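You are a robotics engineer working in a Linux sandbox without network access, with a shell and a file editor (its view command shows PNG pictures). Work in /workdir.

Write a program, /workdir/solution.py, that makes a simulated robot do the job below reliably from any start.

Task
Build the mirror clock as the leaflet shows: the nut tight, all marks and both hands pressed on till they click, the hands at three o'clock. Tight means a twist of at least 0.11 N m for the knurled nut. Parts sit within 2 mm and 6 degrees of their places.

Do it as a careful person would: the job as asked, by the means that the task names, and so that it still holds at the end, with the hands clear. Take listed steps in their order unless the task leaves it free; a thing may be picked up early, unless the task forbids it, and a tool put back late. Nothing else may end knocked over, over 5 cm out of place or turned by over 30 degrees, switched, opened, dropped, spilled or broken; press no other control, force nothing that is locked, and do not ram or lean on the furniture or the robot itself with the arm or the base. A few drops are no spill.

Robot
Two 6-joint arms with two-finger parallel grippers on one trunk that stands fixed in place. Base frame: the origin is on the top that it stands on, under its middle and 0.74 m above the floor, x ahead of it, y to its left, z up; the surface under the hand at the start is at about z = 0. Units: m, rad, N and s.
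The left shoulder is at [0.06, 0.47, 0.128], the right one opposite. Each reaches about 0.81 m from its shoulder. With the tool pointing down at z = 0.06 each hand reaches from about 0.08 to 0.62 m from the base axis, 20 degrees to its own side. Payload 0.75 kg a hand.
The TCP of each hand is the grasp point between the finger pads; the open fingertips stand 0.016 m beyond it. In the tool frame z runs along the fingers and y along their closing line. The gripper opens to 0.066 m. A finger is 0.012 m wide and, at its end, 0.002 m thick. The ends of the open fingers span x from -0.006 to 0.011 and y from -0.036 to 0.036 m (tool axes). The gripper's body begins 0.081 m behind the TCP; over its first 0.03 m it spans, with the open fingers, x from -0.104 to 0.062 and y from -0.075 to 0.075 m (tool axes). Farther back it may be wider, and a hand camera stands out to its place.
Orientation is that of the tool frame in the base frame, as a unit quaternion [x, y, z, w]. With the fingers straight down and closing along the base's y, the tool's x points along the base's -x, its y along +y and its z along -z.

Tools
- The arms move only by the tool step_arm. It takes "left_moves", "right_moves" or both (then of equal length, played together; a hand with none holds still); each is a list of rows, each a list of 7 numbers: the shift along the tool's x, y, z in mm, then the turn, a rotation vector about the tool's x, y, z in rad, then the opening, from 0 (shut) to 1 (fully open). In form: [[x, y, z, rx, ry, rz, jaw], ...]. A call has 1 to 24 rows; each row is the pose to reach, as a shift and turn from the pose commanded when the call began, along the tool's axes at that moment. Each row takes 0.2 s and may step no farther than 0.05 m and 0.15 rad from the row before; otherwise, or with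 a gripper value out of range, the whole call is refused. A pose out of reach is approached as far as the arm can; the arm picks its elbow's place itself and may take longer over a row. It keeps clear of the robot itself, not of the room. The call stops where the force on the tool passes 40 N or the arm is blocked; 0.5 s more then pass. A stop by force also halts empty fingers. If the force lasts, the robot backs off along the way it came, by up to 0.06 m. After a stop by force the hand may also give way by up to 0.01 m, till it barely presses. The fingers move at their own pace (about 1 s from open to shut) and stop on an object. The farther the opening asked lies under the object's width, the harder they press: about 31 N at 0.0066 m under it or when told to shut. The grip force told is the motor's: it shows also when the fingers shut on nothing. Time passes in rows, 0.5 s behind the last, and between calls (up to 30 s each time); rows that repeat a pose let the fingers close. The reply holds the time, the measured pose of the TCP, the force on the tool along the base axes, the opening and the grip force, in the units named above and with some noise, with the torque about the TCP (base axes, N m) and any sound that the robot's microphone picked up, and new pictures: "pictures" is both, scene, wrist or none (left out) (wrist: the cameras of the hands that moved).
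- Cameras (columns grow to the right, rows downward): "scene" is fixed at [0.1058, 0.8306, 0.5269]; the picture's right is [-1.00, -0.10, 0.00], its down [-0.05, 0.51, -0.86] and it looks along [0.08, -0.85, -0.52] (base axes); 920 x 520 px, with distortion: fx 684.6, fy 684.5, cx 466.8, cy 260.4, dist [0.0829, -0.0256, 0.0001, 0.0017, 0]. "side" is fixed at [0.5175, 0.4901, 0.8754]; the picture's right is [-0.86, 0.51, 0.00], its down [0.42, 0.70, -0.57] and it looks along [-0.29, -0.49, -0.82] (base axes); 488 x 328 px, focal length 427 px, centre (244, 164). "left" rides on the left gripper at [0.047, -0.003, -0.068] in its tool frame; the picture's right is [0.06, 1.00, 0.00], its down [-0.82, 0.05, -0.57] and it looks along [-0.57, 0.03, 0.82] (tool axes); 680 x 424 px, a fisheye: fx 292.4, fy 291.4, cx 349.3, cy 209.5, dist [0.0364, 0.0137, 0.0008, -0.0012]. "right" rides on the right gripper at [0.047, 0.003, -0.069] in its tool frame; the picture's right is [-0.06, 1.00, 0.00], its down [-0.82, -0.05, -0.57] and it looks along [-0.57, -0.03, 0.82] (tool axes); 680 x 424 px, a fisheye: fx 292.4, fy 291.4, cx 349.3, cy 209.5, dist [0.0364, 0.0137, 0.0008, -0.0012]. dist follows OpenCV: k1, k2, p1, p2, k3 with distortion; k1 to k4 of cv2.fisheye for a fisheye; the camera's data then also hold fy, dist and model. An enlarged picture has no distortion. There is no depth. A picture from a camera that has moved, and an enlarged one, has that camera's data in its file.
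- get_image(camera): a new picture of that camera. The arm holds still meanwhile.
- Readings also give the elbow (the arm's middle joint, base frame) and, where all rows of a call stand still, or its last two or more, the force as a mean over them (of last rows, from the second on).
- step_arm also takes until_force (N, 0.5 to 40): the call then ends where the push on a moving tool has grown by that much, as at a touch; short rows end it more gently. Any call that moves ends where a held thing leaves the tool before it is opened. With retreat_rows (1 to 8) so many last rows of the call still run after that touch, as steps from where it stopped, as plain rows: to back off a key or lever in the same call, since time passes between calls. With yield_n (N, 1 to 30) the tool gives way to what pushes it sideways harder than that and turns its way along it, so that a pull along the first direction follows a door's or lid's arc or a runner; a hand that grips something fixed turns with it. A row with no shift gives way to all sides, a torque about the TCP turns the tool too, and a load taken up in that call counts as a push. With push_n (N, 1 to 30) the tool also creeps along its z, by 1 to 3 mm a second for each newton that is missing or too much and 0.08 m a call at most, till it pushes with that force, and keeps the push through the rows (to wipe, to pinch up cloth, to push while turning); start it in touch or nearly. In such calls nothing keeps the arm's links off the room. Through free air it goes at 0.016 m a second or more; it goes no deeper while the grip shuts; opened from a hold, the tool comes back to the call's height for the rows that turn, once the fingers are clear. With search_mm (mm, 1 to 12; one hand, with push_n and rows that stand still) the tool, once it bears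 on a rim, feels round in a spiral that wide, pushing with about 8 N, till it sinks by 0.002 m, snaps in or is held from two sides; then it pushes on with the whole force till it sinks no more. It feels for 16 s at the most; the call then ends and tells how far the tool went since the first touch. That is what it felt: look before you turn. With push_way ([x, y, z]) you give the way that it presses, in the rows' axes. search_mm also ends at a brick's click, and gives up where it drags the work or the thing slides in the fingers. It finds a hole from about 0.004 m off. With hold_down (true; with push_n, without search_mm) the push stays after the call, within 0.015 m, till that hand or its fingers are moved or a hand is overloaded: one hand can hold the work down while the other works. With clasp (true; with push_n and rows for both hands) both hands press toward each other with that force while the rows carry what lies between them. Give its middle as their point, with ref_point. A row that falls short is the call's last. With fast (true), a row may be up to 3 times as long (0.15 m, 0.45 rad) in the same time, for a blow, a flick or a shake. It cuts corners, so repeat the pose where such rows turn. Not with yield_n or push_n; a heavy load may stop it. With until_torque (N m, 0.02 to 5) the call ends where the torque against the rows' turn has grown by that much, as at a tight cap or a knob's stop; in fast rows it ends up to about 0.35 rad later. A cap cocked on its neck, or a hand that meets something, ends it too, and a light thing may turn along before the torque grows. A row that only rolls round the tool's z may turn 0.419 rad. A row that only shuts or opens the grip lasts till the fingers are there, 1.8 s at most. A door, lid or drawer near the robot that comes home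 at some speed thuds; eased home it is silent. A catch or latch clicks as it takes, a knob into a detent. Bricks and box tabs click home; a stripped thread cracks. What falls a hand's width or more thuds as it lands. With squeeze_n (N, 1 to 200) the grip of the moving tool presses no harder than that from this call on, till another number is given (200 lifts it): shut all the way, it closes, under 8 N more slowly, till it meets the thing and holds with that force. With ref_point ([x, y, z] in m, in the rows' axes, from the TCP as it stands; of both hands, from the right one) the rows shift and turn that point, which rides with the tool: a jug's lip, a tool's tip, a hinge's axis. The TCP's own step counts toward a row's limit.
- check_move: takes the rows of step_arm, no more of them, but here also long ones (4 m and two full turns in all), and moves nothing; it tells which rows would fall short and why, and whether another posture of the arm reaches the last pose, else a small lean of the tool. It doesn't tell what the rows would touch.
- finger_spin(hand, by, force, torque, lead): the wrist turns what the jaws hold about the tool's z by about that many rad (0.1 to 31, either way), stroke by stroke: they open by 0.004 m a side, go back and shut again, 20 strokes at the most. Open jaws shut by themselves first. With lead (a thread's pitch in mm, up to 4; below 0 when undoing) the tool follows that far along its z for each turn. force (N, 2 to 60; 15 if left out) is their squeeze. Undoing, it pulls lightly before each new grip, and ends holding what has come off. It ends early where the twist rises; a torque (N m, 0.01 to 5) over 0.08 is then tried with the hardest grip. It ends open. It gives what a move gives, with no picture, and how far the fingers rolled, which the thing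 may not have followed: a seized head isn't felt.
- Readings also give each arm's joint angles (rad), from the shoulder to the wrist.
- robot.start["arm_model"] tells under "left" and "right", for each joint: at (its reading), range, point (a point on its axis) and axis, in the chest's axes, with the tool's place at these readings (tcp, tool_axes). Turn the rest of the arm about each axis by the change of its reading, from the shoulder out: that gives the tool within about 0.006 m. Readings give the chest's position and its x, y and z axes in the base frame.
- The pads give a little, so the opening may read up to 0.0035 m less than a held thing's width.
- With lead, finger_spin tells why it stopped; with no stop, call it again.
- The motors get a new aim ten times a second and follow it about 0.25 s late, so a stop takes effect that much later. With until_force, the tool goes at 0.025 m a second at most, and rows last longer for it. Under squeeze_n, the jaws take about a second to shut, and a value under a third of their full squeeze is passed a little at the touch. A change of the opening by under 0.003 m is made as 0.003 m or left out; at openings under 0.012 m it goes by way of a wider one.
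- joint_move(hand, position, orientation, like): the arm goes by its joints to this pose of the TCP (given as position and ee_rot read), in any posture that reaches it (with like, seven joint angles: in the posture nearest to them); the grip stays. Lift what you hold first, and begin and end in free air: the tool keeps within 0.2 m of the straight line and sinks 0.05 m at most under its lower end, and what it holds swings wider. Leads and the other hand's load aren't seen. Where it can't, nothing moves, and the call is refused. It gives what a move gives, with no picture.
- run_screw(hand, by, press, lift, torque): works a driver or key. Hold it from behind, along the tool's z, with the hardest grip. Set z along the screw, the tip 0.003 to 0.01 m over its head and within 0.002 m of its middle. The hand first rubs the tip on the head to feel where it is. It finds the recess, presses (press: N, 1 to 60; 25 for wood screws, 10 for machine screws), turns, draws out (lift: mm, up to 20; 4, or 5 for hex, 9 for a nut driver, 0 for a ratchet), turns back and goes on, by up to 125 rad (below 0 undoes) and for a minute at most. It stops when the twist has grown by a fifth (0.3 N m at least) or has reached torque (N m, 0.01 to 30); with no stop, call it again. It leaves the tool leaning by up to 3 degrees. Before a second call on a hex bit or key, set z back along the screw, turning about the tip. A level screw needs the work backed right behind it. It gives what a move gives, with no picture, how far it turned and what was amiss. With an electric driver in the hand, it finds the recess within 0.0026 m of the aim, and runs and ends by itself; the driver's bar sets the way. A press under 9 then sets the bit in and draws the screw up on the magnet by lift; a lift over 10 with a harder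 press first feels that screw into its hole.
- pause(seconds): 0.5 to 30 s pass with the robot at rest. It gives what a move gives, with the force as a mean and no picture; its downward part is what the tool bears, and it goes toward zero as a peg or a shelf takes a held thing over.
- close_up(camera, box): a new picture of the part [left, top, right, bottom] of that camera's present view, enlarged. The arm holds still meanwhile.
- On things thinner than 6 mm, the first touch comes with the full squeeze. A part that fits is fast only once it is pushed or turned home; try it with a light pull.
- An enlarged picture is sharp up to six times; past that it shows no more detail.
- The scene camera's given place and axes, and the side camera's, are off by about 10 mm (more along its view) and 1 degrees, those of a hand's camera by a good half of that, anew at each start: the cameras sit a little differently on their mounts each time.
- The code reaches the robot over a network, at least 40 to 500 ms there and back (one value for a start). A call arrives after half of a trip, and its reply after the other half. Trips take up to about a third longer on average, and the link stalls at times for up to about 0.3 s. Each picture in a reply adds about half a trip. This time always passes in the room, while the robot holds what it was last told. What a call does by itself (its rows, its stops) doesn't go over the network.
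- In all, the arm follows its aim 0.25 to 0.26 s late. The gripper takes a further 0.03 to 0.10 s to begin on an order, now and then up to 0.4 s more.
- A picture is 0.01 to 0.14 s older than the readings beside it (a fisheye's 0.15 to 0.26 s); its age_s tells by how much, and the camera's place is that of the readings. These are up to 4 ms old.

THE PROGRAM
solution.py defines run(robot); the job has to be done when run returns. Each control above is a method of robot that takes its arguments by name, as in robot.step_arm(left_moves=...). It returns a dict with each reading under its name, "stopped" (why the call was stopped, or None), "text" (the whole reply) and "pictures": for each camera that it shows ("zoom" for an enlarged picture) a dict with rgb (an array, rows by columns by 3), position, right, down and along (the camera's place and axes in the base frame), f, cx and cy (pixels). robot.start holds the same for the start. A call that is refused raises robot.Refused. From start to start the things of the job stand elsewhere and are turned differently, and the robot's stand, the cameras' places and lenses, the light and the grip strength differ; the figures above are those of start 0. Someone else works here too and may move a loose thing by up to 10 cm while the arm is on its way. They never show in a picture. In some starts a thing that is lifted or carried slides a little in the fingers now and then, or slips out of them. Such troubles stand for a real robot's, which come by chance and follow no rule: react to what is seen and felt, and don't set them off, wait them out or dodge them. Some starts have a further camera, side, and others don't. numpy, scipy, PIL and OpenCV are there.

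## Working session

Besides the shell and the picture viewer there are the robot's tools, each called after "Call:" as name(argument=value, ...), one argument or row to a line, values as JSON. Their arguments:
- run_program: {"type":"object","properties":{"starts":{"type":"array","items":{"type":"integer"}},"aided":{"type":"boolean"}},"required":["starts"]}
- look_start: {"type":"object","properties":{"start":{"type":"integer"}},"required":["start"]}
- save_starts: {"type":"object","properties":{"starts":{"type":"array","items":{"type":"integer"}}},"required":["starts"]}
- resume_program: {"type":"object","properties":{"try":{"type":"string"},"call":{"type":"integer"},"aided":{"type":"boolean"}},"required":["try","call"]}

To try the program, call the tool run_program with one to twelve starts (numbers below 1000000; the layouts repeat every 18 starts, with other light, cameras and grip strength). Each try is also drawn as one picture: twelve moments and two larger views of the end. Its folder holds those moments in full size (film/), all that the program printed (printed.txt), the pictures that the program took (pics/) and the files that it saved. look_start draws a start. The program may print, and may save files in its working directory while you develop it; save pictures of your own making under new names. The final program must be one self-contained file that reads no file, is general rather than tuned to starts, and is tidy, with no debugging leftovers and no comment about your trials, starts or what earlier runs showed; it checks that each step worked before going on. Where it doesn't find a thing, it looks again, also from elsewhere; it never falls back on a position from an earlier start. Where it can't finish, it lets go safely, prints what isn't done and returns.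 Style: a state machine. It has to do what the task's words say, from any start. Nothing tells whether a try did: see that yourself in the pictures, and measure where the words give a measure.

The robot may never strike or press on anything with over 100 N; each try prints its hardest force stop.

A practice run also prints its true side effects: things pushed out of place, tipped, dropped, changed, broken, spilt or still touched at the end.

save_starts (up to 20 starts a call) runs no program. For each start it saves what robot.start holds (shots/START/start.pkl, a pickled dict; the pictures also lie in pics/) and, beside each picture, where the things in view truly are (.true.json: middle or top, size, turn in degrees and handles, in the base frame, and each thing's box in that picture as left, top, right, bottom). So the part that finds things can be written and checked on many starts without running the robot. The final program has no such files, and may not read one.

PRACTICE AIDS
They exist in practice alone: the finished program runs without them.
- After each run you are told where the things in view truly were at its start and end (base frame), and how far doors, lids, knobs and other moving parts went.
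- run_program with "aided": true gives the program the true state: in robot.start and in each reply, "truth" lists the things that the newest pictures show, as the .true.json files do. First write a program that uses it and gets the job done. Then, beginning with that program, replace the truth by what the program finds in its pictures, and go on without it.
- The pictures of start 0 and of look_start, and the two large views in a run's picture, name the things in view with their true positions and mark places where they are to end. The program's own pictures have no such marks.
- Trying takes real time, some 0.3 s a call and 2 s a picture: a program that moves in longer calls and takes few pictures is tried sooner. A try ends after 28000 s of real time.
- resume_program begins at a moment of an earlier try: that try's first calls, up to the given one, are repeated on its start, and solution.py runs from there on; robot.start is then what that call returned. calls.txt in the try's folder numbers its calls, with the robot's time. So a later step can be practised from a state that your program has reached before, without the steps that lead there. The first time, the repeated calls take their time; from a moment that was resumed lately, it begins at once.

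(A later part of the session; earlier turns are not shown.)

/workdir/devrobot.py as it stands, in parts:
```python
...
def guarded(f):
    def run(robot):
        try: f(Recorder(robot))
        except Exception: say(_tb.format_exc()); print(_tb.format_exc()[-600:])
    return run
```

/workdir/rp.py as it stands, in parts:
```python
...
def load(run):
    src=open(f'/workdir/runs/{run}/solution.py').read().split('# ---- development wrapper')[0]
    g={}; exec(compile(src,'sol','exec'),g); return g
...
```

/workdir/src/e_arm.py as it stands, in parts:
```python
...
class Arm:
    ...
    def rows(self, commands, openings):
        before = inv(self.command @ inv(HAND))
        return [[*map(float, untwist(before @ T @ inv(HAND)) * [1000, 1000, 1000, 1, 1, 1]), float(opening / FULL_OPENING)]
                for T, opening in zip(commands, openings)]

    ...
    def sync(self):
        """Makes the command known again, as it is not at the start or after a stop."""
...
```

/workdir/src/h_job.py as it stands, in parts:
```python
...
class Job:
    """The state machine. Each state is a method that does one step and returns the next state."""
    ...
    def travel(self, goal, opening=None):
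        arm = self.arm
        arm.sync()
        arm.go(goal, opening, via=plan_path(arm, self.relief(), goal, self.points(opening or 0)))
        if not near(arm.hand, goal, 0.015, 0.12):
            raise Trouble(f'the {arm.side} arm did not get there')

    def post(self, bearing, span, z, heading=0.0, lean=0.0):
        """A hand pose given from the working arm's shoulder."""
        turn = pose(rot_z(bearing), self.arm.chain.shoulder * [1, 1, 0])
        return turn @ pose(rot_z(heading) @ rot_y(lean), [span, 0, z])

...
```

```bash
cd /workdir && cat src/b_dial.py src/c_chain.py src/d_calibration.py
```

```text
# ---------------------------------------------------------------- the dial
# Dial frame: origin in the middle of its face, x toward 12 o'clock, z up.

DIAL_RADIUS = 0.120
DIAL_Z = 0.036
SOCKET_RING = 0.097
DOTS = np.r_[ring(0.0362, 0, 36), ring(0.1142, 0, 90, np.radians(2))]
LEAVES = ([(np.radians(15 + 30 * k), 0.0846, 0.1106, 0.0038) for k in range(12)]
          + [(np.radians(30 * k), 0.0443, 0.0784, 0.0060) for k in range(12) if k % 3])
LOTUS_AT = 0.049
FACE_STEP = 0.0004
FACE_SIZE = 681


def socket_pose(hour):
    return pose(rot_z(-hour * np.pi / 6)) @ pose(p=[SOCKET_RING, 0, 0])


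def face_pixels(points):
    return np.asarray(points)[..., :2] / FACE_STEP + (FACE_SIZE - 1) / 2


def face_points(pixels):
    xy = (np.asarray(pixels, float) - (FACE_SIZE - 1) / 2) * FACE_STEP
    return np.concatenate([xy, np.zeros(xy.shape[:-1] + (1,))], -1)


def draw_leaves():
    """Small pictures of the printed leaves, each with its middle on the face."""
    patches = []
    for angle, inner, outer, width in LEAVES:
        t = np.linspace(0, 1, 17)
        half = width * np.interp(t, [0, 0.04, 0.4, 0.5, 0.6, 0.96, 1], [0, 0.2, 0.95, 1, 0.95, 0.2, 0])
        along = inner + t * (outer - inner)
        outline = np.r_[np.c_[along, half, 0 * t], np.c_[along, -half, 0 * t][::-1]] @ rot_z(angle).T
        pixels = face_pixels(outline)
        low, high = np.floor(pixels.min(0)).astype(int) - 5, np.ceil(pixels.max(0)).astype(int) + 6
        patch = np.zeros((high - low)[::-1], np.uint8)
        cv2.fillPoly(patch, [np.round((pixels - low) * 16).astype(np.int32)], 255, cv2.LINE_AA, 4)
        patches.append((cv2.GaussianBlur(patch.astype(np.float32), (0, 0), 1.5), low))
    return patches


LEAF_PATCHES = draw_leaves()
FACE_GRID = face_points(np.stack(np.meshgrid(np.arange(0, FACE_SIZE, 8), np.arange(0, FACE_SIZE, 8)), -1))


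def blueness(rgb):
    c = rgb.astype(np.float32)
    return (c[..., 2] - c[..., 0]) / (c[..., 2] + c[..., 0] + 12)


def flatten_face(picture, dial):
    """The face as seen from straight above, for a dial at that pose in the camera's frame."""
    coarse = picture.project(apply(dial, FACE_GRID)).astype(np.float32)
    steps = np.arange(FACE_SIZE, dtype=np.float32) / 8
    maps = cv2.remap(coarse, *np.meshgrid(steps, steps), cv2.INTER_LINEAR, borderMode=cv2.BORDER_REPLICATE)
    return cv2.remap(picture.rgb, maps, None, cv2.INTER_LINEAR), maps


def best_match(image, patch, corner, reach):
    """Where the patch fits best, as a shift from `corner`, and how well."""
    low = np.maximum(np.asarray(corner) - reach, 0)
    high = np.minimum(np.asarray(corner) + patch.shape[::-1] + reach, FACE_SIZE)
    score = cv2.matchTemplate(image[low[1]:high[1], low[0]:high[0]], patch, cv2.TM_CCOEFF_NORMED)
    y, x = np.unravel_index(np.argmax(score), score.shape)
    if not (0 < x < score.shape[1] - 1 and 0 < y < score.shape[0] - 1):
        return np.zeros(2), 0.0
    fine = [0.5 * (a - c) / min(a - 2 * score[y, x] + c, -1e-6)
            for a, c in ((score[y, x - 1], score[y, x + 1]), (score[y - 1, x], score[y + 1, x]))]
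    return low + [x, y] + np.array(fine) - corner, float(score[y, x])


def match_leaves(picture, dial, reach):
    face, _ = flatten_face(picture, dial)
    blue = np.log(face[..., 2].astype(np.float32) + 12)
    tint = cv2.blur(blueness(face), (9, 9))
    model, seen = [], []
    for patch, corner in LEAF_PATCHES:
        shift, score = best_match(blue, patch, corner, int(reach / FACE_STEP))
        middle = corner + (np.array(patch.shape[::-1]) - 1) / 2
        x, y = np.round(middle + shift).astype(int)
        if score > 0.62 and tint[y, x] > 0.03:
            model.append(middle)
            seen.append(middle + shift)
    if not model:
        return np.zeros((0, 3)), np.zeros((0, 2))
    return face_points(model), picture.project(apply(dial, face_points(seen)))


def match_dots(picture, dial, reach):
    face, maps = flatten_face(picture, dial)
    red = cv2.GaussianBlur(face[..., 0].astype(np.float32), (0, 0), 0.7)
    tint = blueness(face)
    x, y = np.meshgrid(np.arange(-5, 6), np.arange(-5, 6))
    patch = np.exp(-(x * x + y * y) / (2 * 2.5 ** 2)).astype(np.float32)
    rim = np.hypot(x, y) > 4.5
    here = picture.project(apply(dial, DOTS))
    size = [np.linalg.norm(picture.project(apply(dial, DOTS + d)) - here, axis=1)
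            for d in (0.001 * unit(DOTS), 0.001 * unit(np.cross(DOTS, UP)))]
    model, seen = [], []
    for k in np.nonzero(picture.inside(here, 4) & (np.minimum(*size) > 0.75))[0]:
        corner = np.round(face_pixels(DOTS[k])).astype(int) - 5
        shift, score = best_match(red, patch, corner, int(reach / FACE_STEP) + 1)
        u, v = np.round(corner + shift).astype(int)
        if score > 0.72 and np.median(tint[v:v + 11, u:u + 11][rim]) > 0.04:
            model.append(DOTS[k])
            seen.append(sample(maps, (corner + 5 + shift)[None])[0])
    return np.array(model).reshape(-1, 3), np.array(seen).reshape(-1, 2)


def solve_pose(picture, start, prior, model, seen, noise):
    """The pose that puts the model's points on the pixels seen, held lightly to `prior`."""
    x, miss, spread = fit(lambda x: (picture.project(apply(start @ twist(x * SMALL), model)) - seen).ravel() / noise,
                          lambda x: untwist(inv(prior) @ start @ twist(x * SMALL)) / np.repeat([0.02, 0.1], 3),
                          np.zeros(6))
    return start @ twist(x * SMALL), noise * np.linalg.norm(miss.reshape(-1, 2), axis=1), spread * np.outer(SMALL, SMALL)


def fit_dial(picture, guess):
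    """The dial's pose in the camera's frame and its covariance, or None."""
    scale = picture.f[0] / 300
    for reaches in ((0.004,), (0.014, 0.005)):
        dial = guess
        for reach in reaches:
            model, seen = match_leaves(picture, dial, reach)
            if len(model) >= 2:
                dial = solve_pose(picture, dial, guess, model, seen, 1.0 * scale)[0]
        leaves = model, seen
        for reach in (0.0028, 0.0016, 0.001):
            model, seen = match_dots(picture, dial, reach)
            if len(model) < 10:
                break
            dial, miss, spread = solve_pose(picture, dial, guess, model, seen, 0.25 * np.sqrt(scale))
        else:
            good = miss < 0.5 * np.sqrt(scale)
            off = np.linalg.norm(picture.project(apply(dial, leaves[0])) - leaves[1], axis=1)
            if good.sum() >= 12 and good.mean() > 0.75 and (off < 2.5 * scale).sum() >= 2:
                return dial, spread, int(good.sum()), float(np.median(miss))
    return None


def dial_stencil(step, scale, yaw):
    """Plus where the dial's face is blue, minus in its sockets and round it."""
    x, y = np.meshgrid(*[np.arange(-55, 56) * step / scale] * 2)
    radius, angle = np.hypot(x, y), wrap(np.arctan2(y, x) - yaw, np.pi / 6)
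    socket = np.hypot(radius * np.cos(angle) - SOCKET_RING, radius * np.sin(angle)) < 0.0115
    return np.select([socket, radius < DIAL_RADIUS, radius < DIAL_RADIUS + 0.02], [-3.0, 1.0, -1.0]).astype(np.float32)


def spot_dial(picture, camera):
    """A rough pose of the dial in the base frame, from its blue face, its sockets and its pink flower; or None."""
    step = 0.003
    xs, ys = np.arange(-0.05, 0.65, step), np.arange(-0.45, 0.45, step)
    grid = np.stack(np.broadcast_arrays(xs[None, :], ys[:, None], DIAL_Z), -1)
    pixels = picture.project(apply(inv(camera), grid))
    top = cv2.remap(picture.rgb, pixels.astype(np.float32), None, cv2.INTER_LINEAR)
    known = picture.inside(pixels, 2) & (top.max(-1) > 20)
    blue = (blueness(top) > 0.15) & known
    vote = blue.astype(np.float32) - 0.7 * (known & ~blue & (top[..., 0] > 1.15 * top[..., 2]))
    best = 0.2, None
    for scale in (0.88, 0.94, 1.0, 1.06, 1.12):
        for yaw in np.radians(np.arange(-15, 15, 3)):
            stencil = dial_stencil(step, scale, yaw)
            score = cv2.filter2D(vote, -1, stencil / (stencil > 0).sum(), borderType=cv2.BORDER_CONSTANT)
            if score.max() > best[0]:
                best = score.max(), (grid[np.unravel_index(np.argmax(score), score.shape)], scale, yaw)
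    if best[1] is None:
        return None
    middle, scale, yaw = best[1]
    middle = camera[:3, 3] + (middle - camera[:3, 3]) / scale
    flower = np.concatenate([ring(r, 0, 8) for r in (0.002, 0.005, 0.008)]) + [LOTUS_AT, 0, 0]
    dials = [pose(rot_z(yaw + k * np.pi / 6), middle) for k in range(12)]
    pixels = picture.project(np.array([apply(inv(camera) @ dial, flower) for dial in dials]))
    c = sample(picture.rgb.astype(np.float32), pixels)
    pink = np.minimum(c[..., 0] - c[..., 1], 2 * (c[..., 2] - c[..., 1]) + 10) / (c[..., 0] + 20)
    pink = (np.maximum(pink - 0.08, 0) * picture.inside(pixels)).mean(1)
    return dials[pink.argmax()] if pink.max() > max(0.012, 2 * np.sort(pink)[-2]) else None


# ---------------------------------------------------------------- arm kinematics
# Hand frame: origin midway between the fingertips, z up along the fingers, y along their closing line,
# x away from the camera. Fingers that point straight down have no tilt in it.

JOINTS = [0, 1, 3, 4, 5, 6]
HAND = pose(DOWN, [0.003, 0, 0.016])


class Chain:
    """The six turning joints of one arm, from the robot's own model."""

    def __init__(self, start, side):
        model = start['arm_model'][side]
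        chest = pose(np.array(start['chest axes']).T, start['chest position'])
        self.at = np.array(model['at'])[JOINTS]
        self.range = np.array(model['range'])[JOINTS]
        self.points = apply(chest, np.array(model['point'])[JOINTS])
        self.axes = unit(np.array(model['axis'])[JOINTS] @ chest[:3, :3].T)
        u, _, vt = np.linalg.svd(np.array(model['tool_axes']).T)
        self.hand = chest @ pose(u @ vt, model['tcp']) @ HAND
        self.shoulder = self.points[1]
        self.screws = np.zeros((6, 4, 4))
        self.screws[:, :3, :3] = np.cross(np.eye(3), self.axes[:, None])
        self.screws[:, :3, 3] = np.cross(self.points, self.axes)

    def links(self, q):
        """How each link has moved from the model's posture; q may hold many postures."""
        angle = (np.asarray(q) - self.at)[..., None, None]
        moves = np.eye(4) + np.sin(angle) * self.screws + (1 - np.cos(angle)) * (self.screws @ self.screws)
        for k in range(1, 6):
            moves[..., k, :, :] = moves[..., k - 1, :, :] @ moves[..., k, :, :]
        return moves

    def forward(self, q):
        return self.links(q)[..., 5, :, :] @ self.hand

    def jacobian(self, q):
        moves = self.links(q)
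        hand = moves[5] @ self.hand
        axes = np.einsum('kij,kj->ki', moves[:, :3, :3], self.axes)
        points = np.einsum('kij,kj->ki', moves[:, :3, :3], self.points) + moves[:, :3, 3]
        return hand, np.r_[np.cross(axes, hand[:3, 3] - points).T, axes.T]

    def bearing(self, point):
        return float(np.arctan2(point[1] - self.shoulder[1], point[0] - self.shoulder[0]))

    def span(self, point):
        return norm((np.asarray(point) - self.shoulder)[:2])

    def heading(self, hand):
        """The hand's yaw as counted from the direction in which the arm points."""
        return wrap(yaw_of(hand) - self.bearing(hand[:3, 3]))

    def solve(self, goal, q=None):
        """Joint angles that put the hand at the goal, or None."""
        if q is None:
            q = self.at.copy()
            q[0] += self.axes[0, 2] * wrap(self.bearing(goal[:3, 3]) - self.bearing(self.hand[:3, 3]))
            q[5] += self.axes[5, 2] * (self.heading(goal) - self.heading(self.hand))
        q = np.array(q, float)
        for _ in range(60):
            hand, J = self.jacobian(q)
            miss = np.r_[goal[:3, 3] - hand[:3, 3], rotvec(goal[:3, :3] @ hand[:3, :3].T)]
            if np.abs(miss).max() < 1e-6:
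                return q
            step = np.linalg.solve(J.T @ J + 1e-6 * np.eye(6), J.T @ miss)
            q += step * min(1.0, 0.4 / np.abs(step).max())
        return None

    def between(self, a, b, share):
        """The pose that far along an arc round the shoulder from pose a to pose b."""
        def parts(T):
            p = T[:3, 3]
            lean = rot_z(-yaw_of(T)) @ rotvec(turn_between(UP, T[:3, 2]))
            return np.r_[self.bearing(p), self.span(p), p[2], self.heading(T), lean]
        first, last = parts(a), parts(b)
        last[0] = first[0] + wrap(last[0] - first[0])
        bearing, span, z, heading, *lean = first + share * (last - first)
        return pose(rot_z(bearing + heading) @ rot(lean),
                    [self.shoulder[0] + span * np.cos(bearing), self.shoulder[1] + span * np.sin(bearing), z])


# ---------------------------------------------------------------- calibration

def finger_edges(width):
    """Points on the fingers' outlines in the hand frame, the outline's direction there, and a way into the finger."""
    points, along, inward = [], [], []
    for side in (-1, 1):
        y = side * (width / 2 + 0.0005)
        for first, last, count, into in (
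                ([-0.0046, y, 0], [0.0042, y, 0], 6, [0, side, 0]),
                ([0.0057, y, 0.003], [0.0103, y, 0.030], 12, [0, side, 0]),
                ([-0.0065, y + side * 0.0015, 0.004], [-0.0105, y + side * 0.0081, 0.022], 12, [1, 0, 0])):
            points.append(np.linspace(first, last, count))
            along.append(np.tile(unit(np.subtract(last, first)), (count, 1)))
            inward.append(np.tile(into, (count, 1)))
    return np.concatenate(points), np.concatenate(along), np.concatenate(inward)


def outline_pixels(picture, frame, points, along, inward):
    """Pixels of outline points and the outward normals there, for a frame given in the camera's."""
    pixels = picture.project(apply(frame, points))
    normals = unit(picture.project(apply(frame, points + 1e-4 * along)) - pixels)[:, ::-1] * [1, -1]
    into = picture.project(apply(frame, points + 1e-3 * inward)) - pixels
    return pixels, -normals * np.sign((normals * into).sum(1))[:, None]


def fit_mount(picture, nominal, width):
    """The camera's true pose in the hand frame, from the dark fingers in its picture, and its covariance; or None."""
    light = cv2.GaussianBlur(np.log(picture.rgb.max(2).astype(np.float32) + 10), (0, 0), 0.8)
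    points, along, inward = finger_edges(width)
    _, normals = outline_pixels(picture, inv(nominal), points, along, inward)
    steps = np.arange(-0.018, 0.0181, 0.001)
    shifts = np.stack(np.meshgrid(steps, steps[6:-6], steps[::2]), -1).reshape(-1, 3)
    pixels = picture.project(apply(inv(nominal), points - shifts[:, None]))
    contrast = np.clip(sample(light, pixels + 3 * normals) - sample(light, pixels - 3 * normals), -1, 0.7).mean(1)
    x = np.r_[nominal[:3, :3].T @ shifts[contrast.argmax()], 0, 0, 0] / SMALL
    across = np.arange(-6, 6.01, 0.25)
    for _ in range(5):
        pixels, normals = outline_pixels(picture, inv(nominal @ twist(x * SMALL)), points, along, inward)
        profile = np.exp(0.7 * sample(light, pixels[:, None] + across[:, None] * normals[:, None]))
        seen = pixels + across[np.gradient(profile, axis=1).argmax(1), None] * normals
        clear = profile[:, -1] > 1.35 * profile[:, 0]

        def misses(x):
            return ((picture.project(apply(inv(nominal @ twist(x * SMALL)), points)) - seen) * normals).sum(1)[clear] / 0.4
        x, miss, spread = fit(misses, lambda x: x / np.repeat([6, 0.7], 3), x, 2)
    if (np.abs(miss) < 2).sum() < 32:
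        return None
    return nominal @ twist(x * SMALL), (2 * spread + np.diag(np.repeat([0.3, 0.1], 3) ** 2)) * np.outer(SMALL, SMALL)


class Calibration:
    """Finds the dial's place, the joints' zero errors and the cameras' mounts from all views of the dial."""

    ERRORS = np.r_[[0.02] * 3, [0.05] * 3, 0.015]  # usual size of the zero errors and of the shoulder's sag per metre

    def __init__(self, arms):
        self.arms = arms
        self.views = {arm: [] for arm in arms}
        self.x = np.zeros(4 + 13 * len(arms))
        self.rough = self.dial = None

    def begin(self, rough):
        self.rough = self.dial = rough

    def unpack(self, x):
        dial = self.rough @ pose(rot_z(0.01 * x[3]), 0.001 * x[:3])
        own = x[4:].reshape(-1, 13)
        return dial, [(y[:7] * self.ERRORS, arm.seen_mount @ twist(y[7:] * SMALL)) for arm, y in zip(self.arms, own)]

    def misses(self, x):
        dial, own = self.unpack(x)
        result = []
        for arm, (errors, mount) in zip(self.arms, own):
            if self.views[arm]:
                q, read, seen, weight = map(np.array, zip(*self.views[arm]))
                camera = arm.correction(q, errors) @ read @ inv(arm.nominal_mount) @ mount
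                off = inv(dial) @ camera @ seen
                result.append(np.einsum('kij,kj->ki', weight, np.c_[off[:, :3, 3], rotvec(off[:, :3, :3])]).ravel())
        return np.concatenate(result)

    def leash(self, x):
        result = [x[:4] / [100, 100, 0.5, 30]]
        for arm, y in zip(self.arms, x[4:].reshape(-1, 13)):
            result += [y[:7], np.linalg.solve(np.linalg.cholesky(arm.mount_spread), y[7:] * SMALL)]
        return np.concatenate(result)

    def add(self, arm, picture, seen, spread):
        """Takes in a view of the dial: its pose in the camera's frame, with its covariance."""
        lever = np.eye(6)
        lever[:3, 3:] = np.cross(np.eye(3), inv(seen)[:3, 3])
        spread = 2 * spread + lever @ np.diag(np.repeat([0.0004, 0.0015], 3) ** 2) @ lever.T
        self.views[arm].append((arm.q, picture.read, seen, np.linalg.inv(np.linalg.cholesky(spread))))
        self.x = fit(self.misses, self.leash, self.x, 6)[0]
        self.dial, own = self.unpack(self.x)
        for arm, (errors, mount) in zip(self.arms, own):
            arm.errors, arm.mount = errors, mount

    def agrees(self):
        """Whether all views fit one dial that stood still."""
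        return np.abs(self.misses(self.x)).max() < 12
```

```bash
cd /workdir && cat src/f_parts.py; cat devrobot.py devjob.py bx.sh lg.sh o_all.py
```

```text
# ---------------------------------------------------------------- the parts and how they look
# Part frame: origin in the middle of the underside (of a hand's hub), z up, x along a hand's blade or to a lobe.

MAT_Z = 0.008
ROUND = np.pi / 18  # the step in which round parts are turned


def turned(*levels, count=32, phase=0.0):
    """The corners of a solid of revolution, given as (radius, height) levels."""
    return np.concatenate([ring(radius, z, count, phase) for radius, z in levels])


def blade(half_outline):
    return np.array([(x, side * y, z) for x, y in half_outline for side in (-1, 1) for z in (0.8, 2.8)])


def postures(tilts, ways, turns):
    """Orientations to try: each tilt toward each of several ways, with each turn about the part's own axis."""
    return np.array([rot_z(way) @ rot_y(np.radians(tilt)) @ rot_z(turn - way)
                     for tilt in tilts
                     for way in (np.arange(ways) * 2 * np.pi / ways if tilt % 180 else [0])
                     for turn in (np.add(turns, way) if tilt == 90 else turns)])


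class Kind:
    """A kind of part, sizes in millimetres: convex solids, inlays of another colour on top, and rims seen on top."""

    def __init__(self, name, colour, solids, inlays, rims, symmetry, orientations, width, tips):
        self.name, self.colour, self.orientations = name, colour, orientations
        self.solids, self.inlays, self.rims = ([0.001 * np.asarray(x) for x in group] for group in (solids, inlays, rims))
        self.corners = np.concatenate(self.solids)
        self.height = self.corners[:, 2].max()
        self.middle = np.array([0, 0, self.height / 2])
        self.centre = (self.corners.min(0) + self.corners.max(0)) / 2
        self.radius = np.linalg.norm(self.corners - self.centre, axis=1).max()
        self.turns = np.array([pose(rot_z(a)) for a in np.arange(0, 6.28, symmetry)])  # those that leave it the same
        self.is_mark, self.is_hand = name.endswith('mark'), name.endswith('hand')
        skews = (0.15, 0.3, 0.45) if self.is_hand else (0.2,) if symmetry > ROUND else ()
        self.skews = [pose(rot_z(a)) for a in (0, *np.outer(skews, [1, -1]).ravel())]  # those by which it may be off
        self.width = 0.001 * width  # between the fingers, which close along its y
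        self.tips = 0.001 * tips  # how high above its underside the fingertips take it
        self.cloud = np.r_[self.corners[::3], np.linspace(self.middle, self.corners[self.corners[:, 0].argmax()], 12)]


def round_mark(colour):
    return Kind(colour + ' mark', colour, [turned((10.4, 0), (11, 0.6), (11, 15.1), (10.1, 16))], [ring(4.6, 16, 32)], [],
                ROUND, postures((0, 20, 40, 90, 180), 18, [0]), 22, 8)


def clock_hand(name, colour, hub, stem, leaf, rims):
    return Kind(name, colour, [turned((7, 0), (8, 1), *hub), blade(stem), blade(leaf)], [], rims,
                2 * np.pi, postures([0], 1, np.radians(np.arange(0, 360, 3))), 16.5, 3.5)


YELLOW, GREEN = round_mark('yellow'), round_mark('green')
RED = Kind('red mark', 'red', [turned((13.3, 0), (14.15, 0.6), (14.15, 15.4), (13.3, 16), count=4, phase=np.pi / 4)],
           [ring(5.65, 16, 4, np.pi / 4)], [], np.pi / 2,
           postures((0, 20, 40, 90, 180), 18, np.radians(np.arange(0, 90, 10))), 20, 8)
ROSETTE = Kind('rosette', 'orange', [turned((22.3, 0), (23, 0.7), (23, 9.2))]
               + [turned((5.9, 0), (6.63, 0.7), (6.63, 9.3), (6, 10), count=16) + lobe for lobe in ring(21.1, 0, 10)],
               [ring(2.6, 10, 12) + dot for dot in ring(22.15, 0, 10)], [], np.pi / 5,
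               postures((0, 15), 12, np.radians(np.arange(0, 36, 4))), 52.3, 3.5)
NUT = Kind('nut', 'yellow', [turned((12.2, 0), (12.8, 0.7), (12.8, 8.4), (12.05, 9.2))], [],
           [ring(5.27, 9.2, 32), ring(12.05, 9.2, 32)], ROUND, postures((0, 20, 40, 90), 12, [0]), 25, 3.5)
HOUR_HAND = clock_hand('hour hand', 'white', [(8, 9.7), (7.7, 10)], [(6, 3), (32.7, 1.93)],
                       [(31.7, 1.93), (37, 4.4), (42.9, 6.5), (48.7, 5.75), (56, 0.5)], [ring(2.55, 10, 24)])
MINUTE_HAND = clock_hand('minute hand', 'yellow', [(8.05, 10), (7.5, 10.5), (5, 12), (1.5, 13)], [(6, 3.1), (57.8, 1.87)],
                         [(56.8, 1.87), (61.9, 3.33), (67.5, 4.62), (73, 3.9), (80, 0.5)], [])
KINDS = [RED, YELLOW, GREEN, ROSETTE, NUT, HOUR_HAND, MINUTE_HAND]


def tones(rgb, blur):
    """Per pixel: red over green, green over blue and brightness, as logarithms."""
    c = np.log(cv2.GaussianBlur(rgb.astype(np.float32), (0, 0), blur) + 8)
    return np.dstack([c[..., 0] - c[..., 1], c[..., 1] - c[..., 2], c[..., 1]])


def colour_masks(picture):
    """For each colour of part, the pixels that have it."""
    red, yellow, light = np.moveaxis(tones(picture.rgb, 0.6 if picture.fisheye else 1.5), -1, 0)
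    wood = (red > -0.05) & (red < 0.42) & (yellow > 0.08) & (yellow < 0.62) & (light > 4)
    red_0, yellow_0, light_0 = ([np.median(x[wood]) for x in (red, yellow, light)] if wood.mean() > 0.05 else (0.2, 0.3, 4.9))
    warm = red - red_0 - 0.55 * (yellow - yellow_0)
    return {'red': (warm > 0.17) & (yellow > -0.1) & (yellow < 0.12 + 0.3 * red) & (light > 2.7),
            'orange': (warm > 0.08) & (yellow > 0.2 + 0.3 * red) & (red > red_0 + 0.18) & (light > 3.3),
            'green': (warm < -0.25) & (red < red_0 - 0.2) & (yellow > 0.02) & (light > 3.2),
            'yellow': (warm < -0.06) & (yellow > yellow_0 + 0.24) & (red > -0.12) & (light > 3.3),
            'white': (yellow + red < 0.45 * (yellow_0 + red_0) - 0.02) & (yellow + red > -0.22) & (light > light_0 - 0.15)}


class Blob:
    """A patch of one colour, measured as if it lay on the table, or on the dial where it is seen against that."""

    def __init__(self, colour, contour, picture, camera, dial):
        self.colour, self.contour = colour, contour
        off_axis = norm(picture.on_plane(camera, contour, dial[2, 3] + 0.006).mean(0)[:2] - dial[:2, 3])
        radii = np.linalg.norm(picture.on_plane(camera, contour, dial[2, 3]) - dial[:3, 3], axis=1)
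        self.on_rim = np.mean(np.abs(radii - DIAL_RADIUS) < 0.012) > 0.65
        z = dial[2, 3] + 0.006 if off_axis < DIAL_RADIUS else MAT_Z + 0.006
        self.outline = picture.on_plane(camera, contour, z)
        flat = self.outline[:, :2].astype(np.float32)
        (x, y), sides, _ = cv2.minAreaRect(flat)
        self.place = np.array([x, y, z])
        self.distance = norm(self.place - camera[:3, 3])
        self.area, self.length, self.width = cv2.contourArea(flat), max(sides), min(sides)
        self.whole = bool(picture.inside(contour, 3).all())

    def kinds(self):
        """The kinds of part that it may be."""
        def fits(kind):
            if kind.is_hand:
                return 0.7 < self.length / np.ptp(kind.corners[:, 0]) < 1.4 and self.width < 0.034 and self.area > 150e-6
            if kind is ROSETTE:
                return 0.04 < self.length < 0.085 and self.area > 500e-6
            return 0.017 < self.length < 0.05 and self.width > 0.011 and self.area > 150e-6
        return [kind for kind in KINDS if kind.colour == self.colour and fits(kind)]


def stands_out(blob, picture, mask):
    """Whether a blob is filled with its colour, and is no mere shine on the table or a piece of the dial's white rim."""
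    x, y, width, height = cv2.boundingRect(blob.contour.astype(np.int32))
    gap = 1.5 if picture.fisheye else 5
    window = np.s_[max(y - 15, 0):y + height + 15, max(x - 15, 0):x + width + 15]
    inside = cv2.fillPoly(np.zeros_like(mask), [blob.contour.astype(np.int32)], 1)[window]
    if mask[window][inside > 0].mean() < 0.55:
        return False
    if blob.colour != 'white':
        return True
    tone, outside = tones(picture.rgb[window], 0.6), cv2.distanceTransform(1 - inside, cv2.DIST_L2, 3)
    steps = tone[(outside > gap) & (outside < 2.7 * gap)] - np.median(tone[inside > 0], 0)
    return np.percentile(np.linalg.norm(steps, axis=1), 25) > 0.12 and not blob.on_rim


def find_blobs(picture, camera, dial):
    """The patches that may be parts."""
    blobs = []
    size = 3 if picture.fisheye else 9
    for colour, mask in colour_masks(picture).items():
        mask = cv2.morphologyEx(mask.astype(np.uint8), cv2.MORPH_CLOSE, np.ones((size, size), np.uint8))
        if not picture.fisheye:
            mask = cv2.morphologyEx(mask, cv2.MORPH_OPEN, np.ones((5, 5), np.uint8))
        found = [Blob(colour, contour[:, 0].astype(float), picture, camera, dial)
                 for contour in cv2.findContours(mask, cv2.RETR_EXTERNAL, cv2.CHAIN_APPROX_NONE)[0]
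                 if cv2.contourArea(contour) > 4 * size * size]
        blobs += [blob for blob in found if blob.kinds() and stands_out(blob, picture, mask)]
    return blobs


def guess_poses(kind, blob, picture, camera, count):
    """The poses, in the camera's frame, whose outline best matches a blob's; the first is upright, no two are alike."""
    rays = picture.rays(blob.contour)
    aim = turn_between(UP, rays.mean(0))
    rays = rays @ aim
    ways = ring(1, 0, 36)[:, :2]
    seen = (rays[:, :2] / rays[:, 2:] @ ways.T).max(0)
    distance = blob.distance
    orientations = camera[:3, :3].T @ kind.orientations
    corners = (kind.corners - kind.centre) @ np.swapaxes(aim.T @ orientations, 1, 2)
    reach = (corners[..., :2] / (distance + corners[..., 2:]) @ ways.T).max(1)
    basis = np.concatenate([reach[..., None], np.broadcast_to(ways, (len(reach), 36, 2))], -1)
    solution = np.linalg.pinv(basis) @ seen
    miss = distance * np.std(np.einsum('kij,kj->ki', basis, solution) - seen, axis=1)
    places = np.c_[solution[:, 1:], np.ones(len(miss))] @ aim.T * (distance / solution[:, :1]) - orientations @ kind.centre
    poses = []
    order = np.argsort(miss + 0.001 * np.abs(solution[:, 0] - 1))
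    for k in [order[kind.orientations[order, 2, 2] > 0.99][0], *order]:
        if all(T[:3, 2] @ orientations[k, :, 2] < (0.985 if kind is ROSETTE else 0.88) or (kind.is_hand and T[:3, 0] @ orientations[k, :, 0] < 0)
               for T in poses):
            poses.append(pose(orientations[k], places[k]))
            if len(poses) == count:
                break
    return poses


def behind_fingers(points, eye, width):
    """Which points of the hand frame the fingers hide from the eye."""
    p = points[:, None] + np.linspace(0.01, 0.5, 50)[:, None] * (eye - points)[:, None]
    x, y, z = p[..., 0], np.abs(p[..., 1]) - width / 2, p[..., 2]
    return ((z > -0.001) & (y > 0.0012) & (y < 0.003 + 0.5 * z) & (x > -0.0066 - 0.3 * z) & (x < 0.0062 + 0.2 * z)).any(1)


class Fitter:
    """Fits parts to the edges of one close picture. Poses are in the camera's frame."""

    def __init__(self, picture, mount, width):
        self.picture, self.mount, self.width = picture, mount, width
        self.tones = tones(picture.rgb, 1.0)
        bins = np.clip((self.tones - [-1.6, -1.6, 2.0]) / [0.1, 0.1, 0.25], 0, [35, 43, 15]).astype(int)
        self.bins = np.ravel_multi_index(np.moveaxis(bins, -1, 0), (36, 44, 16))

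    def pixels(self, T, points):
        return self.picture.project(apply(T, points))

    def faces_camera(self, kind, T):
        return T[:3, 2] @ unit(apply(T, 2 * kind.middle)) < -0.25

    def scale(self, kind, T):
        """Pixels per metre at the part."""
        return self.picture.f[0] / apply(T, kind.middle)[2]

    def likeness(self, kind, T):
        """How much each pixel is coloured like the part rather than like what is round it, from 0 to 1."""
        body, inlay = np.zeros((2, *self.bins.shape), np.uint8)
        for solid in kind.solids:
            cv2.fillConvexPoly(body, cv2.convexHull(np.round(self.pixels(T, solid)).astype(np.int32)), 1)
        for curve in (kind.inlays if self.faces_camera(kind, T) else []):
            cv2.fillPoly(inlay, [np.round(self.pixels(T, curve)).astype(np.int32)], 1)
        body[inlay > 0] = 0
        gap = 0.0006 * self.scale(kind, T)
        inside = cv2.distanceTransform(body, cv2.DIST_L2, 3) > gap
        outside = cv2.distanceTransform(1 - body, cv2.DIST_L2, 3)
        shares = []
        for region in (inside, (outside > gap) & (outside < 10 * gap)):
            counts = np.bincount(self.bins[region], minlength=36 * 44 * 16).reshape(36, 44, 16) / max(region.sum(), 1)
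            shares.append(gaussian_filter(counts, (0.6, 0.6, 0.8)).ravel() + 1e-6)
        return (shares[0] / (shares[0] + shares[1])).astype(np.float32)[self.bins]

    def outline(self, kind, T):
        """Visible points of the part's edges, their normals away from its colour, and whether the colour changes there."""
        curves = []
        for solid in kind.solids:
            pixels = self.pixels(T, solid).astype(np.float32)
            order = cv2.convexHull(pixels, returnPoints=False)[:, 0]
            curves.append((solid[order], pixels[order], 1))
        hulls = [pixels for _, pixels, _ in curves]
        if self.faces_camera(kind, T):
            curves += [(curve, self.pixels(T, curve), -1) for curve in kind.inlays]
            curves += [(curve, self.pixels(T, curve), 0) for curve in kind.rims]
        spacing = 0.0009 * self.scale(kind, T)
        result = []
        for points, pixels, sense in curves:
            sides = np.roll(pixels, -1, 0) - pixels
            ends = np.r_[0, np.cumsum(np.linalg.norm(sides, axis=1))]
            along = np.interp(np.arange(spacing / 2, ends[-1], spacing), ends, np.arange(len(ends)))
            k, share = along.astype(int) % len(points), along[:, None] % 1
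            here = pixels[k] + share * sides[k]
            normals = unit(sides[k])[:, ::-1] * [1, -1]
            normals *= (sense or 1) * np.sign(((here - pixels.mean(0)) * normals).sum(1))[:, None]
            free = np.array([sense < 1 or all(hull is pixels or cv2.pointPolygonTest(hull, tuple(map(float, u)), True) < -2
                                              for hull in hulls) for u in here], bool)
            spots = points[k] + share * (np.roll(points, -1, 0) - points)[k]
            result.append(np.c_[spots, normals, np.full(len(k), abs(sense))][free])
        result = np.concatenate(result)
        shown = self.picture.inside(self.pixels(T, result[:, :3]), 4)
        shown &= ~behind_fingers(apply(self.mount @ T, result[:, :3]), self.mount[:3, 3], self.width)
        return result[shown, :3], result[shown, 3:5], result[shown, 5] > 0

    def edges(self, likeness, pixels, normals, coloured, reach):
        """For each point, how far along its normal the best edge lies, and how strong that edge is."""
        steps = np.arange(-int(reach) - 3, int(reach) + 4)
        line = pixels[:, None] + steps[:, None] * normals[:, None]

        def change(values):
            return values[:, :-4] + values[:, 1:-3] - values[:, 3:-1] - values[:, 4:]
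        contrast = np.linalg.norm(change(sample(self.tones, line)) * [1, 1, 0.7], axis=-1) / 2
        contrast = contrast / (contrast + 0.2)
        fall = change(sample(likeness, line)) / 2
        strength = np.where(coloured[:, None], contrast * np.clip(0.3 + fall, 0.05, 1), 0.7 * contrast)
        k = 1 + np.argmax((strength * np.exp(-0.4 * (steps[2:-2] / reach) ** 2))[:, 1:-1], 1)
        before, best, after = (strength[np.arange(len(k)), k + d] for d in (-1, 0, 1))
        return steps[2:-2][k] + np.clip(0.5 * (before - after) / np.minimum(before + after - 2 * best, -1e-6), -1, 1), best

    def refine(self, kind, T, leash, reaches=(0.002, 0.0012, 0.0007, 0.0004)):
        """The part's pose near T, and the share of its edges that the picture bears out."""
        for reach in reaches:
            points, normals, coloured = self.outline(kind, T)
            if len(points) < 20:
                return T, 0.0
            scale, pixels = self.scale(kind, T), self.pixels(T, points)
            shift, strength = self.edges(self.likeness(kind, T), pixels, normals, coloured, max(3.0, reach * scale))
            seen, weight = pixels + shift[:, None] * normals, np.minimum(strength / 0.3, 1) / (0.25 * reach * scale)

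            def moved(x):
                return T @ pose(p=kind.middle) @ twist(x * SMALL) @ pose(p=-kind.middle)
            x = fit(lambda x: ((self.pixels(moved(x), points) - seen) * normals).sum(1) * weight,
                    lambda x: np.r_[leash(moved(x)), x / 20], np.zeros(6), 2)[0]
            T = moved(x)
        miss = ((self.pixels(T, points) - seen) * normals).sum(1) / scale
        return T, float(np.mean(np.minimum(strength / 0.25, 1) * np.exp(-0.5 * (miss / (0.0004 if kind is NUT else 0.00022)) ** 2)))

    def shows_mirror(self, kind, T):
        """Whether the top of a mark at that pose has a patch in its middle that is not of the mark's colour."""
        def tint(radii):
            points = np.concatenate([ring(radius, kind.height, 16) for radius in radii])
            return sample(self.tones, self.pixels(T, points))[:, :2]
        body = np.median(tint((0.0082, 0.009)), 0)
        return np.percentile(np.linalg.norm(tint((0.001, 0.002, 0.003, 0.0036)) - body, axis=1), 70) > 0.3 * norm(body)


def flipped(kind, T):
    return T @ pose(p=kind.middle) @ pose(rot_x(np.pi)) @ pose(p=-kind.middle)


def foot_of(kind, T):
    return float(apply(T, kind.corners)[:, 2].min())


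def recognise(fitter, camera, blob, levels):
    """The kind and the pose in the base frame that explain a blob best, and how well; the part rests on one of the levels."""
    best = None, None, 0.0
    for kind in blob.kinds():
        def rests(T):
            return np.array([min(foot_of(kind, camera @ T) - levels, key=abs) / 0.001])

        def keeps(axis, give):
            return lambda T: np.r_[rests(T), np.cross(T[:3, 2], axis) / give]
        for k, guess in enumerate(guess_poses(kind, blob, fitter.picture, camera, 2 if kind.is_hand else 6)):
            if kind.is_mark and guess[:3, 2] @ guess[:3, 3] > 0:
                guess = flipped(kind, guess)
            T, _ = fitter.refine(kind, guess, keeps(guess[:3, 2], 0.05 if k else 0.003), (0.0035, 0.002, 0.0012))
            if kind.is_mark and not fitter.shows_mirror(kind, T):
                T = flipped(kind, T)
            T, score = fitter.refine(kind, T, keeps(guess[:3, 2], 1 if k else 0.003), (0.001, 0.0007, 0.0004))
            score -= 0.08 * (k > 0) + 0.03 * max(abs(rests(T)[0]) - 2.5, 0)
            if kind is NUT and tilt_of(camera @ T) > np.pi / 2:
                T = flipped(kind, T)
            if score > best[2]:
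                best = kind, camera @ T, score
    return best


# ---- development wrapper (not part of the final program)
import pickle as _pk, time as _tm, traceback as _tb
np.set_printoptions(precision=4,suppress=True,linewidth=200)
_LOG=open('log.txt','w',buffering=1)
_W0=_tm.time()
def say(*a):
    print(*[np.round(x,4) if isinstance(x,(np.ndarray,float)) else x for x in a],file=_LOG)
LIMIT=1700
def mm(x): return np.round(np.asarray(x)*1000,1)
class Recorder:
    def __init__(s,robot):
        s._r=robot; s.start=robot.start; s.Refused=robot.Refused; s._f=open('calls.pkl','wb'); s.n=0; s.npic=0; s.truth=robot.start.get('truth'); s.t=0
        _pk.dump(('start',{},s._strip(robot.start)),s._f)
    def _strip(s,r):
        r=dict(r); r['pictures']={k:{a:b for a,b in v.items() if a!='rgb'} for k,v in r.get('pictures',{}).items()}
        return r
    def __getattr__(s,name):
        def call(**kw):
            s.n+=1
            if s.t>LIMIT: raise RuntimeError('dev time limit')
            r=getattr(s._r,name)(**kw)
            s.last=r; s.npic+=len(r.get('pictures',{}))
            if r.get('truth'): s.truth=r['truth']
            _pk.dump((name,kw,s._strip(r)),s._f); s._f.flush()
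            side=kw.get('hand') or ('left' if 'left_moves' in kw else 'right' if 'right_moves' in kw else None)
            if side and 'time_s' in r:
                s.t=r['time_s']
                extra=[l for l in r['text'].split('\n') if l and not l.startswith(('left_','right_','chest','time_s')) and 'joints allow' not in l and not l.startswith(('stops so far','stopped'))]
                opts={k:v for k,v in kw.items() if not k.endswith('_moves') and k not in('hand','pictures','position','orientation')}
                say(f"  [{s.n} {name[:5]} {side[0]} t{r['time_s']:.0f} w{_tm.time()-_W0:.0f} n{len(kw.get(side+'_moves',[]))}"+(f" pic{s.npic}" if r.get('pictures') else '')+']',opts or '',mm(r[side+'_position']),'F',r[side+'_ft_force'],'w',r[side+'_width'],r[side+'_gripper_force'],(r['stopped'] or '')[:70],extra or '')
            elif r.get('pictures'): say(f"  [{s.n} {name} pic{s.npic}]")
            return r
        return call
def guarded(f):
    def run(robot):
        try: f(Recorder(robot))
        except Exception: say(_tb.format_exc()); print(_tb.format_exc()[-600:])
    return run

# ---- tracing (not part of the final program)
import functools as _ft, os as _os
_T0=_tm.time()
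def _P(T):
    if T is None: return None
    return f"{mm(T[:3,3]).tolist()} t{np.degrees(tilt_of(T)):.1f} y{np.degrees(yaw_of(T)):.1f}"
def _wrap(owner,name,after=None,before=None):
    f=getattr(owner,name) if owner else globals()[name]
    @_ft.wraps(f)
    def g(*a,**k):
        if before: say(before(*a,**k))
        try: r=f(*a,**k)
        except Exception as e:
            if before and name in _STATES: say('!!',name,repr(e)[:200])
            raise
        if after: say(after(r,*a,**k))
        return r
    if owner: setattr(owner,name,g)
    else: globals()[name]=g
_STATES='calibrate survey choose look pick carry set_down insert press screw check recover find_dial give_up finish'.split()
for _n in _STATES: _wrap(Job,_n,before=(lambda n:lambda s:f"== {n} {s.arm.side[0]} {s.seat.name if s.seat else ''} t{s.robot.t:.0f} call{s.robot.n} w{_tm.time()-_T0:.0f}"+(f" at {mm(s.thing.place).tolist()}" if n=='look' else ''))(_n))
_wrap(Job,'glance',after=lambda r,s:'glance '+' '.join(f"{b.colour[0]}{len(b.kinds())}{np.round(b.place[:2]*1000).astype(int).tolist()}" for b in r).replace(', ',',')+f' things {len(s.things)}')
_wrap(Job,'see_dial',after=lambda r,s:f'dial {_P(s.dial)}')
_wrap(Job,'measure',after=lambda r,s,kind,g,l:f'measure {kind.name} s{r[1]:.2f} {_P(r[0])} guess-off {mm(untwist(inv(g[0])@r[0])).tolist()}')
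_wrap(Job,'inspect',after=lambda r,s:f'held {_P(s.held)}')
_wrap(Job,'measure_seated',after=lambda r,s,h:f'seated {_P(r)}')
_wrap(Calibration,'agrees',after=lambda r,s:f'cal max {np.abs(s.misses(s.x)).max():.1f} views {[len(v) for v in s.views.values()]} dial {_P(s.dial)} '+' '.join(str(mm(a.errors).tolist()) for a in s.arms))
_wrap(None,'recognise',after=lambda r,*a:f'recognise {r[0].name if r[0] else None} s{r[2]:.2f} {_P(r[1])}')
_wrap(None,'plan_grasp',after=lambda r,arm,rel,kind,part,*a:'  no grasp' if r[0] is None else f'  grasp {arm.side[0]} c{r[2]:.1f} {_P(r[0])} head{arm.chain.heading(r[0]):.2f} w{r[1]} held {_P(inv(r[0])@part)}')
_wrap(None,'plan_seating',after=lambda r,*a:f'seating {_P(r)}')
_wrap(None,'plan_spot',after=lambda r,arm,rel,kind,held,*a:f'spot {_P(r)} part {_P(r@held)}')
_wrap(Arm,'bear',after=lambda r,s,g,f,**k:f'   bear {f} off {mm(-s.miss(g)).tolist()}')
_wrap(Arm,'settle',after=lambda r,s,g,*a:f'   settled off {mm(-s.miss(g)).tolist()}')
_wrap(Arm,'roll',after=lambda r,s,*a,**k:f"   roll q5 {s.q[5]} torque {s.robot.last[s.side+'_torque']}")
_run0=run
def _main(robot):
    job=Job(robot)
    if ONLY: job.todo=[s for s in job.todo if ONLY(s)]
    job.run(); print(f't{robot.t:.0f} calls {robot.n} pics {robot.npic}')
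run=guarded(_main)
#!/bin/bash
# experiment build: library + dev wrapper + given files
cd /workdir; cat src/[a-y]_*.py devrobot.py "$@" > solution.py; python3 -m py_compile solution.py
#!/bin/bash
# lg.sh RUN PATTERN NTH BEFORE AFTER : log excerpt
f=/workdir/runs/$1/log.txt; n=$(grep -n -- "$2" $f | sed -n "${3:-1}p" | cut -d: -f1)
sed -n "$((n-${4:-10})),$((n+${5:-5}))p" $f | sed -e 's/ w[0-9]* n/ n/; s/step_ //; s/, /,/g; s/  */ /g' | cut -c1-${6:-200}
ONLY=None
```

```bash
cd /workdir && cat rp.py | head -60; ls runs | tail -14; grep -h -o "out of reach[^]]*" runs/013_*/log.txt | sed 's/[0-9.]\+/N/g' | sort | uniq -c | sort -rn | head; python3 - <<'E'
import pickle
def calls(run):
    f=open(f'runs/{run}/calls.pkl','rb'); out=[]
    while True:
        try: out.append(pickle.load(f))
        except EOFError: return out
import glob
for run in sorted(glob.glob('runs/013_*')):
    c=calls(run.split('/')[1])
    for i,(n,kw,r) in enumerate(c):
        if 'out of reach' in r.get('text',''):
            print(run,i,n,[k for k in r.keys() if not k.startswith(('left','right'))]); print(r['text'][:1500]); break
    else: continue
    break
E
```

```text
"""replays a run with its own solution.py and dumps camera poses per picture: my/views_RUN.pkl"""
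import sys,pickle,os,glob,time,cv2,numpy as np
def calls(run):
    out=[]; f=open(f'/workdir/runs/{run}/calls.pkl','rb')
    pics=sorted((x for x in glob.glob(f'/workdir/runs/{run}/pics/*.png') if not os.path.basename(x).startswith('000_')),key=lambda x:int(os.path.basename(x).split('_')[0]))
    k=0
    while True:
        try: c=pickle.load(f)
        except EOFError: break
        for n in c[2]['pictures']:
            if c[0]=='start': c[2]['pictures'][n]['file']=f'/workdir/runs/{run}/pics/000_{n}.png'
            else:
                if k<len(pics): c[2]['pictures'][n]['file']=pics[k]
                k+=1
        out.append(c)
    return out
def rgb(r):
    r=dict(r); r['pictures']={k:dict(d,rgb=cv2.imread(d['file'])[:,:,::-1]) for k,d in r['pictures'].items()}; return r
class Done(BaseException): pass
class Robot:
    class Refused(Exception): pass
    def __init__(s,run,upto=10**9): s.C=calls(run); s.start=rgb(s.C[0][2]); s.n=0; s.upto=upto; s.t=0
    def __getattr__(s,name):
        def call(**kw):
            s.n+=1
            if s.n>=len(s.C) or s.n>s.upto: raise Done()
            assert s.C[s.n][0]==name,(s.n,name,s.C[s.n][0])
            s.last=s.C[s.n][2]
            return rgb(s.last)
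        return call
def load(run):
    src=open(f'/workdir/runs/{run}/solution.py').read().split('# ---- development wrapper')[0]
    g={}; exec(compile(src,'sol','exec'),g); return g
def replay(run,upto=10**9,hook=None):
    g=load(run); r=Robot(run,upto); job=g['Job'](r); views=[]
    for name in('photo','zoom'):
        def mk(f,name):
            def w(a,*x):
                p=f(a,*x); d=list(r.last['pictures'].values())[0]
                views.append(dict(n=r.n,side=a.side,file=d['file'],cam=a.camera(p),hand=a.hand,width=a.width,dial=job.dial,zoom=name=='zoom',mount=a.mount,held=job.held,seat=job.seat.name if job.seat else None,done=[s.name for s in job.done],q={b.side:b.q for b in job.arms},hands={b.side:b.hand for b in job.arms}))
                return p
            return w
        setattr(g['Arm'],name,mk(getattr(g['Arm'],name),name))
    if hook: hook(g,job)
    try: job.run()
    except Done: pass
    return g,job,views
if __name__=='__main__':
    for run in sys.argv[1:]:
        t=time.time(); g,job,v=replay(run); pickle.dump(v,open(f'/workdir/my/views_{run}.pkl','wb')); print(run,len(v),time.time()-t)
012_start12
012_start15
013_start18
013_start19
013_start20
013_start21
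013_start22
013_start23
013_start25
013_start26
013_start29
013_start31
013_start32
013_start34
     32 out of reach, approached as far as the arm can: row N (row N: joint N at its end (N is at the shoulder); short by N m and N rad)'
     26 out of reach, approached as far as the arm can: row N (row N: the arm would meet the robot's body; short by N m and N rad)"
      9 out of reach, approached as far as the arm can: row N (row N: joint N, N at its end (N is at the shoulder); short by N m and N rad)'
      9 out of reach')
runs/013_start18 120 step_arm ['stopped', 'text', 'time_s', 'chest position', 'chest axes', 'pictures']
time_s: 203.6
left_position: [0.1447, 0.3603, 0.0803]
left_ee_rot: [0.237, 0.971, -0.017, -0.001]
left_ft_force: [-1.0, 1.8, 0.2]
left_torque: [0.09, 0.02, -0.14]
left_width: 0.0659
left_gripper_force: 0.0
left_joint angles: [0.873, -0.674, 0.0, 2.655, 0.031, 1.141, 0.38]
left_elbow: [-0.03, 0.5782, 0.4001]
left hand out of reach, approached as far as the arm can: row 5 (row 5: the arm would meet the robot's body; short by 0.002 m and 0.105 rad)
right_position: [0.317, -0.4672, 0.1844]
right_ee_rot: [-0.013, 1.0, 0.011, 0.015]
right_ft_force: [2.3, 0.0, -0.6]
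right_torque: [-0.02, 0.0, -0.07]
right_width: 0.0319
right_gripper_force: 0.1
right_joint angles: [-0.005, -0.344, 0.0, 2.072, 0.023, 1.386, -0.037]
right_elbow: [0.015, -0.47, 0.4311]
left joints allow a turn about the tool's z of: [1.047, 0.0]
chest position: [-0.0001, -0.0, 0.1279]
chest axes: [[1.0, 0.0, 0.0], [0.0, 1.0, 0.0], [0.0, 0.0, 1.0]]
```

```bash
cd /workdir
cat > p_probe.py <<'E'

def _probe(robot):
    import pickle
    job=Job(robot); out=[]
    arm=job.arms[0]; job.arm=arm
    arm.sync(); job.travel(job.post(-0.8,0.3,0.15))
    for (b,z,h,l) in [(-0.8,0.012,0,0),(-0.8,0.012,np.pi/2,0),(-0.8,0.012,2.6,0),(-0.8,0.06,0,0.4),(-0.8,0.06,0,-0.4)]:
        poses=[job.post(b,s,z,h,l) for s in np.arange(0.26,0.025,-0.01)]
        t=_tm.time()
        r=robot.check_move(left_moves=arm.rows(poses,[0.066]*24))
        print(b,z,h,l,_tm.time()-t,list(r.keys())); print(r['text'])
run=guarded(_probe)
E
./bx.sh p_probe.py
```

```text
(no output)
```

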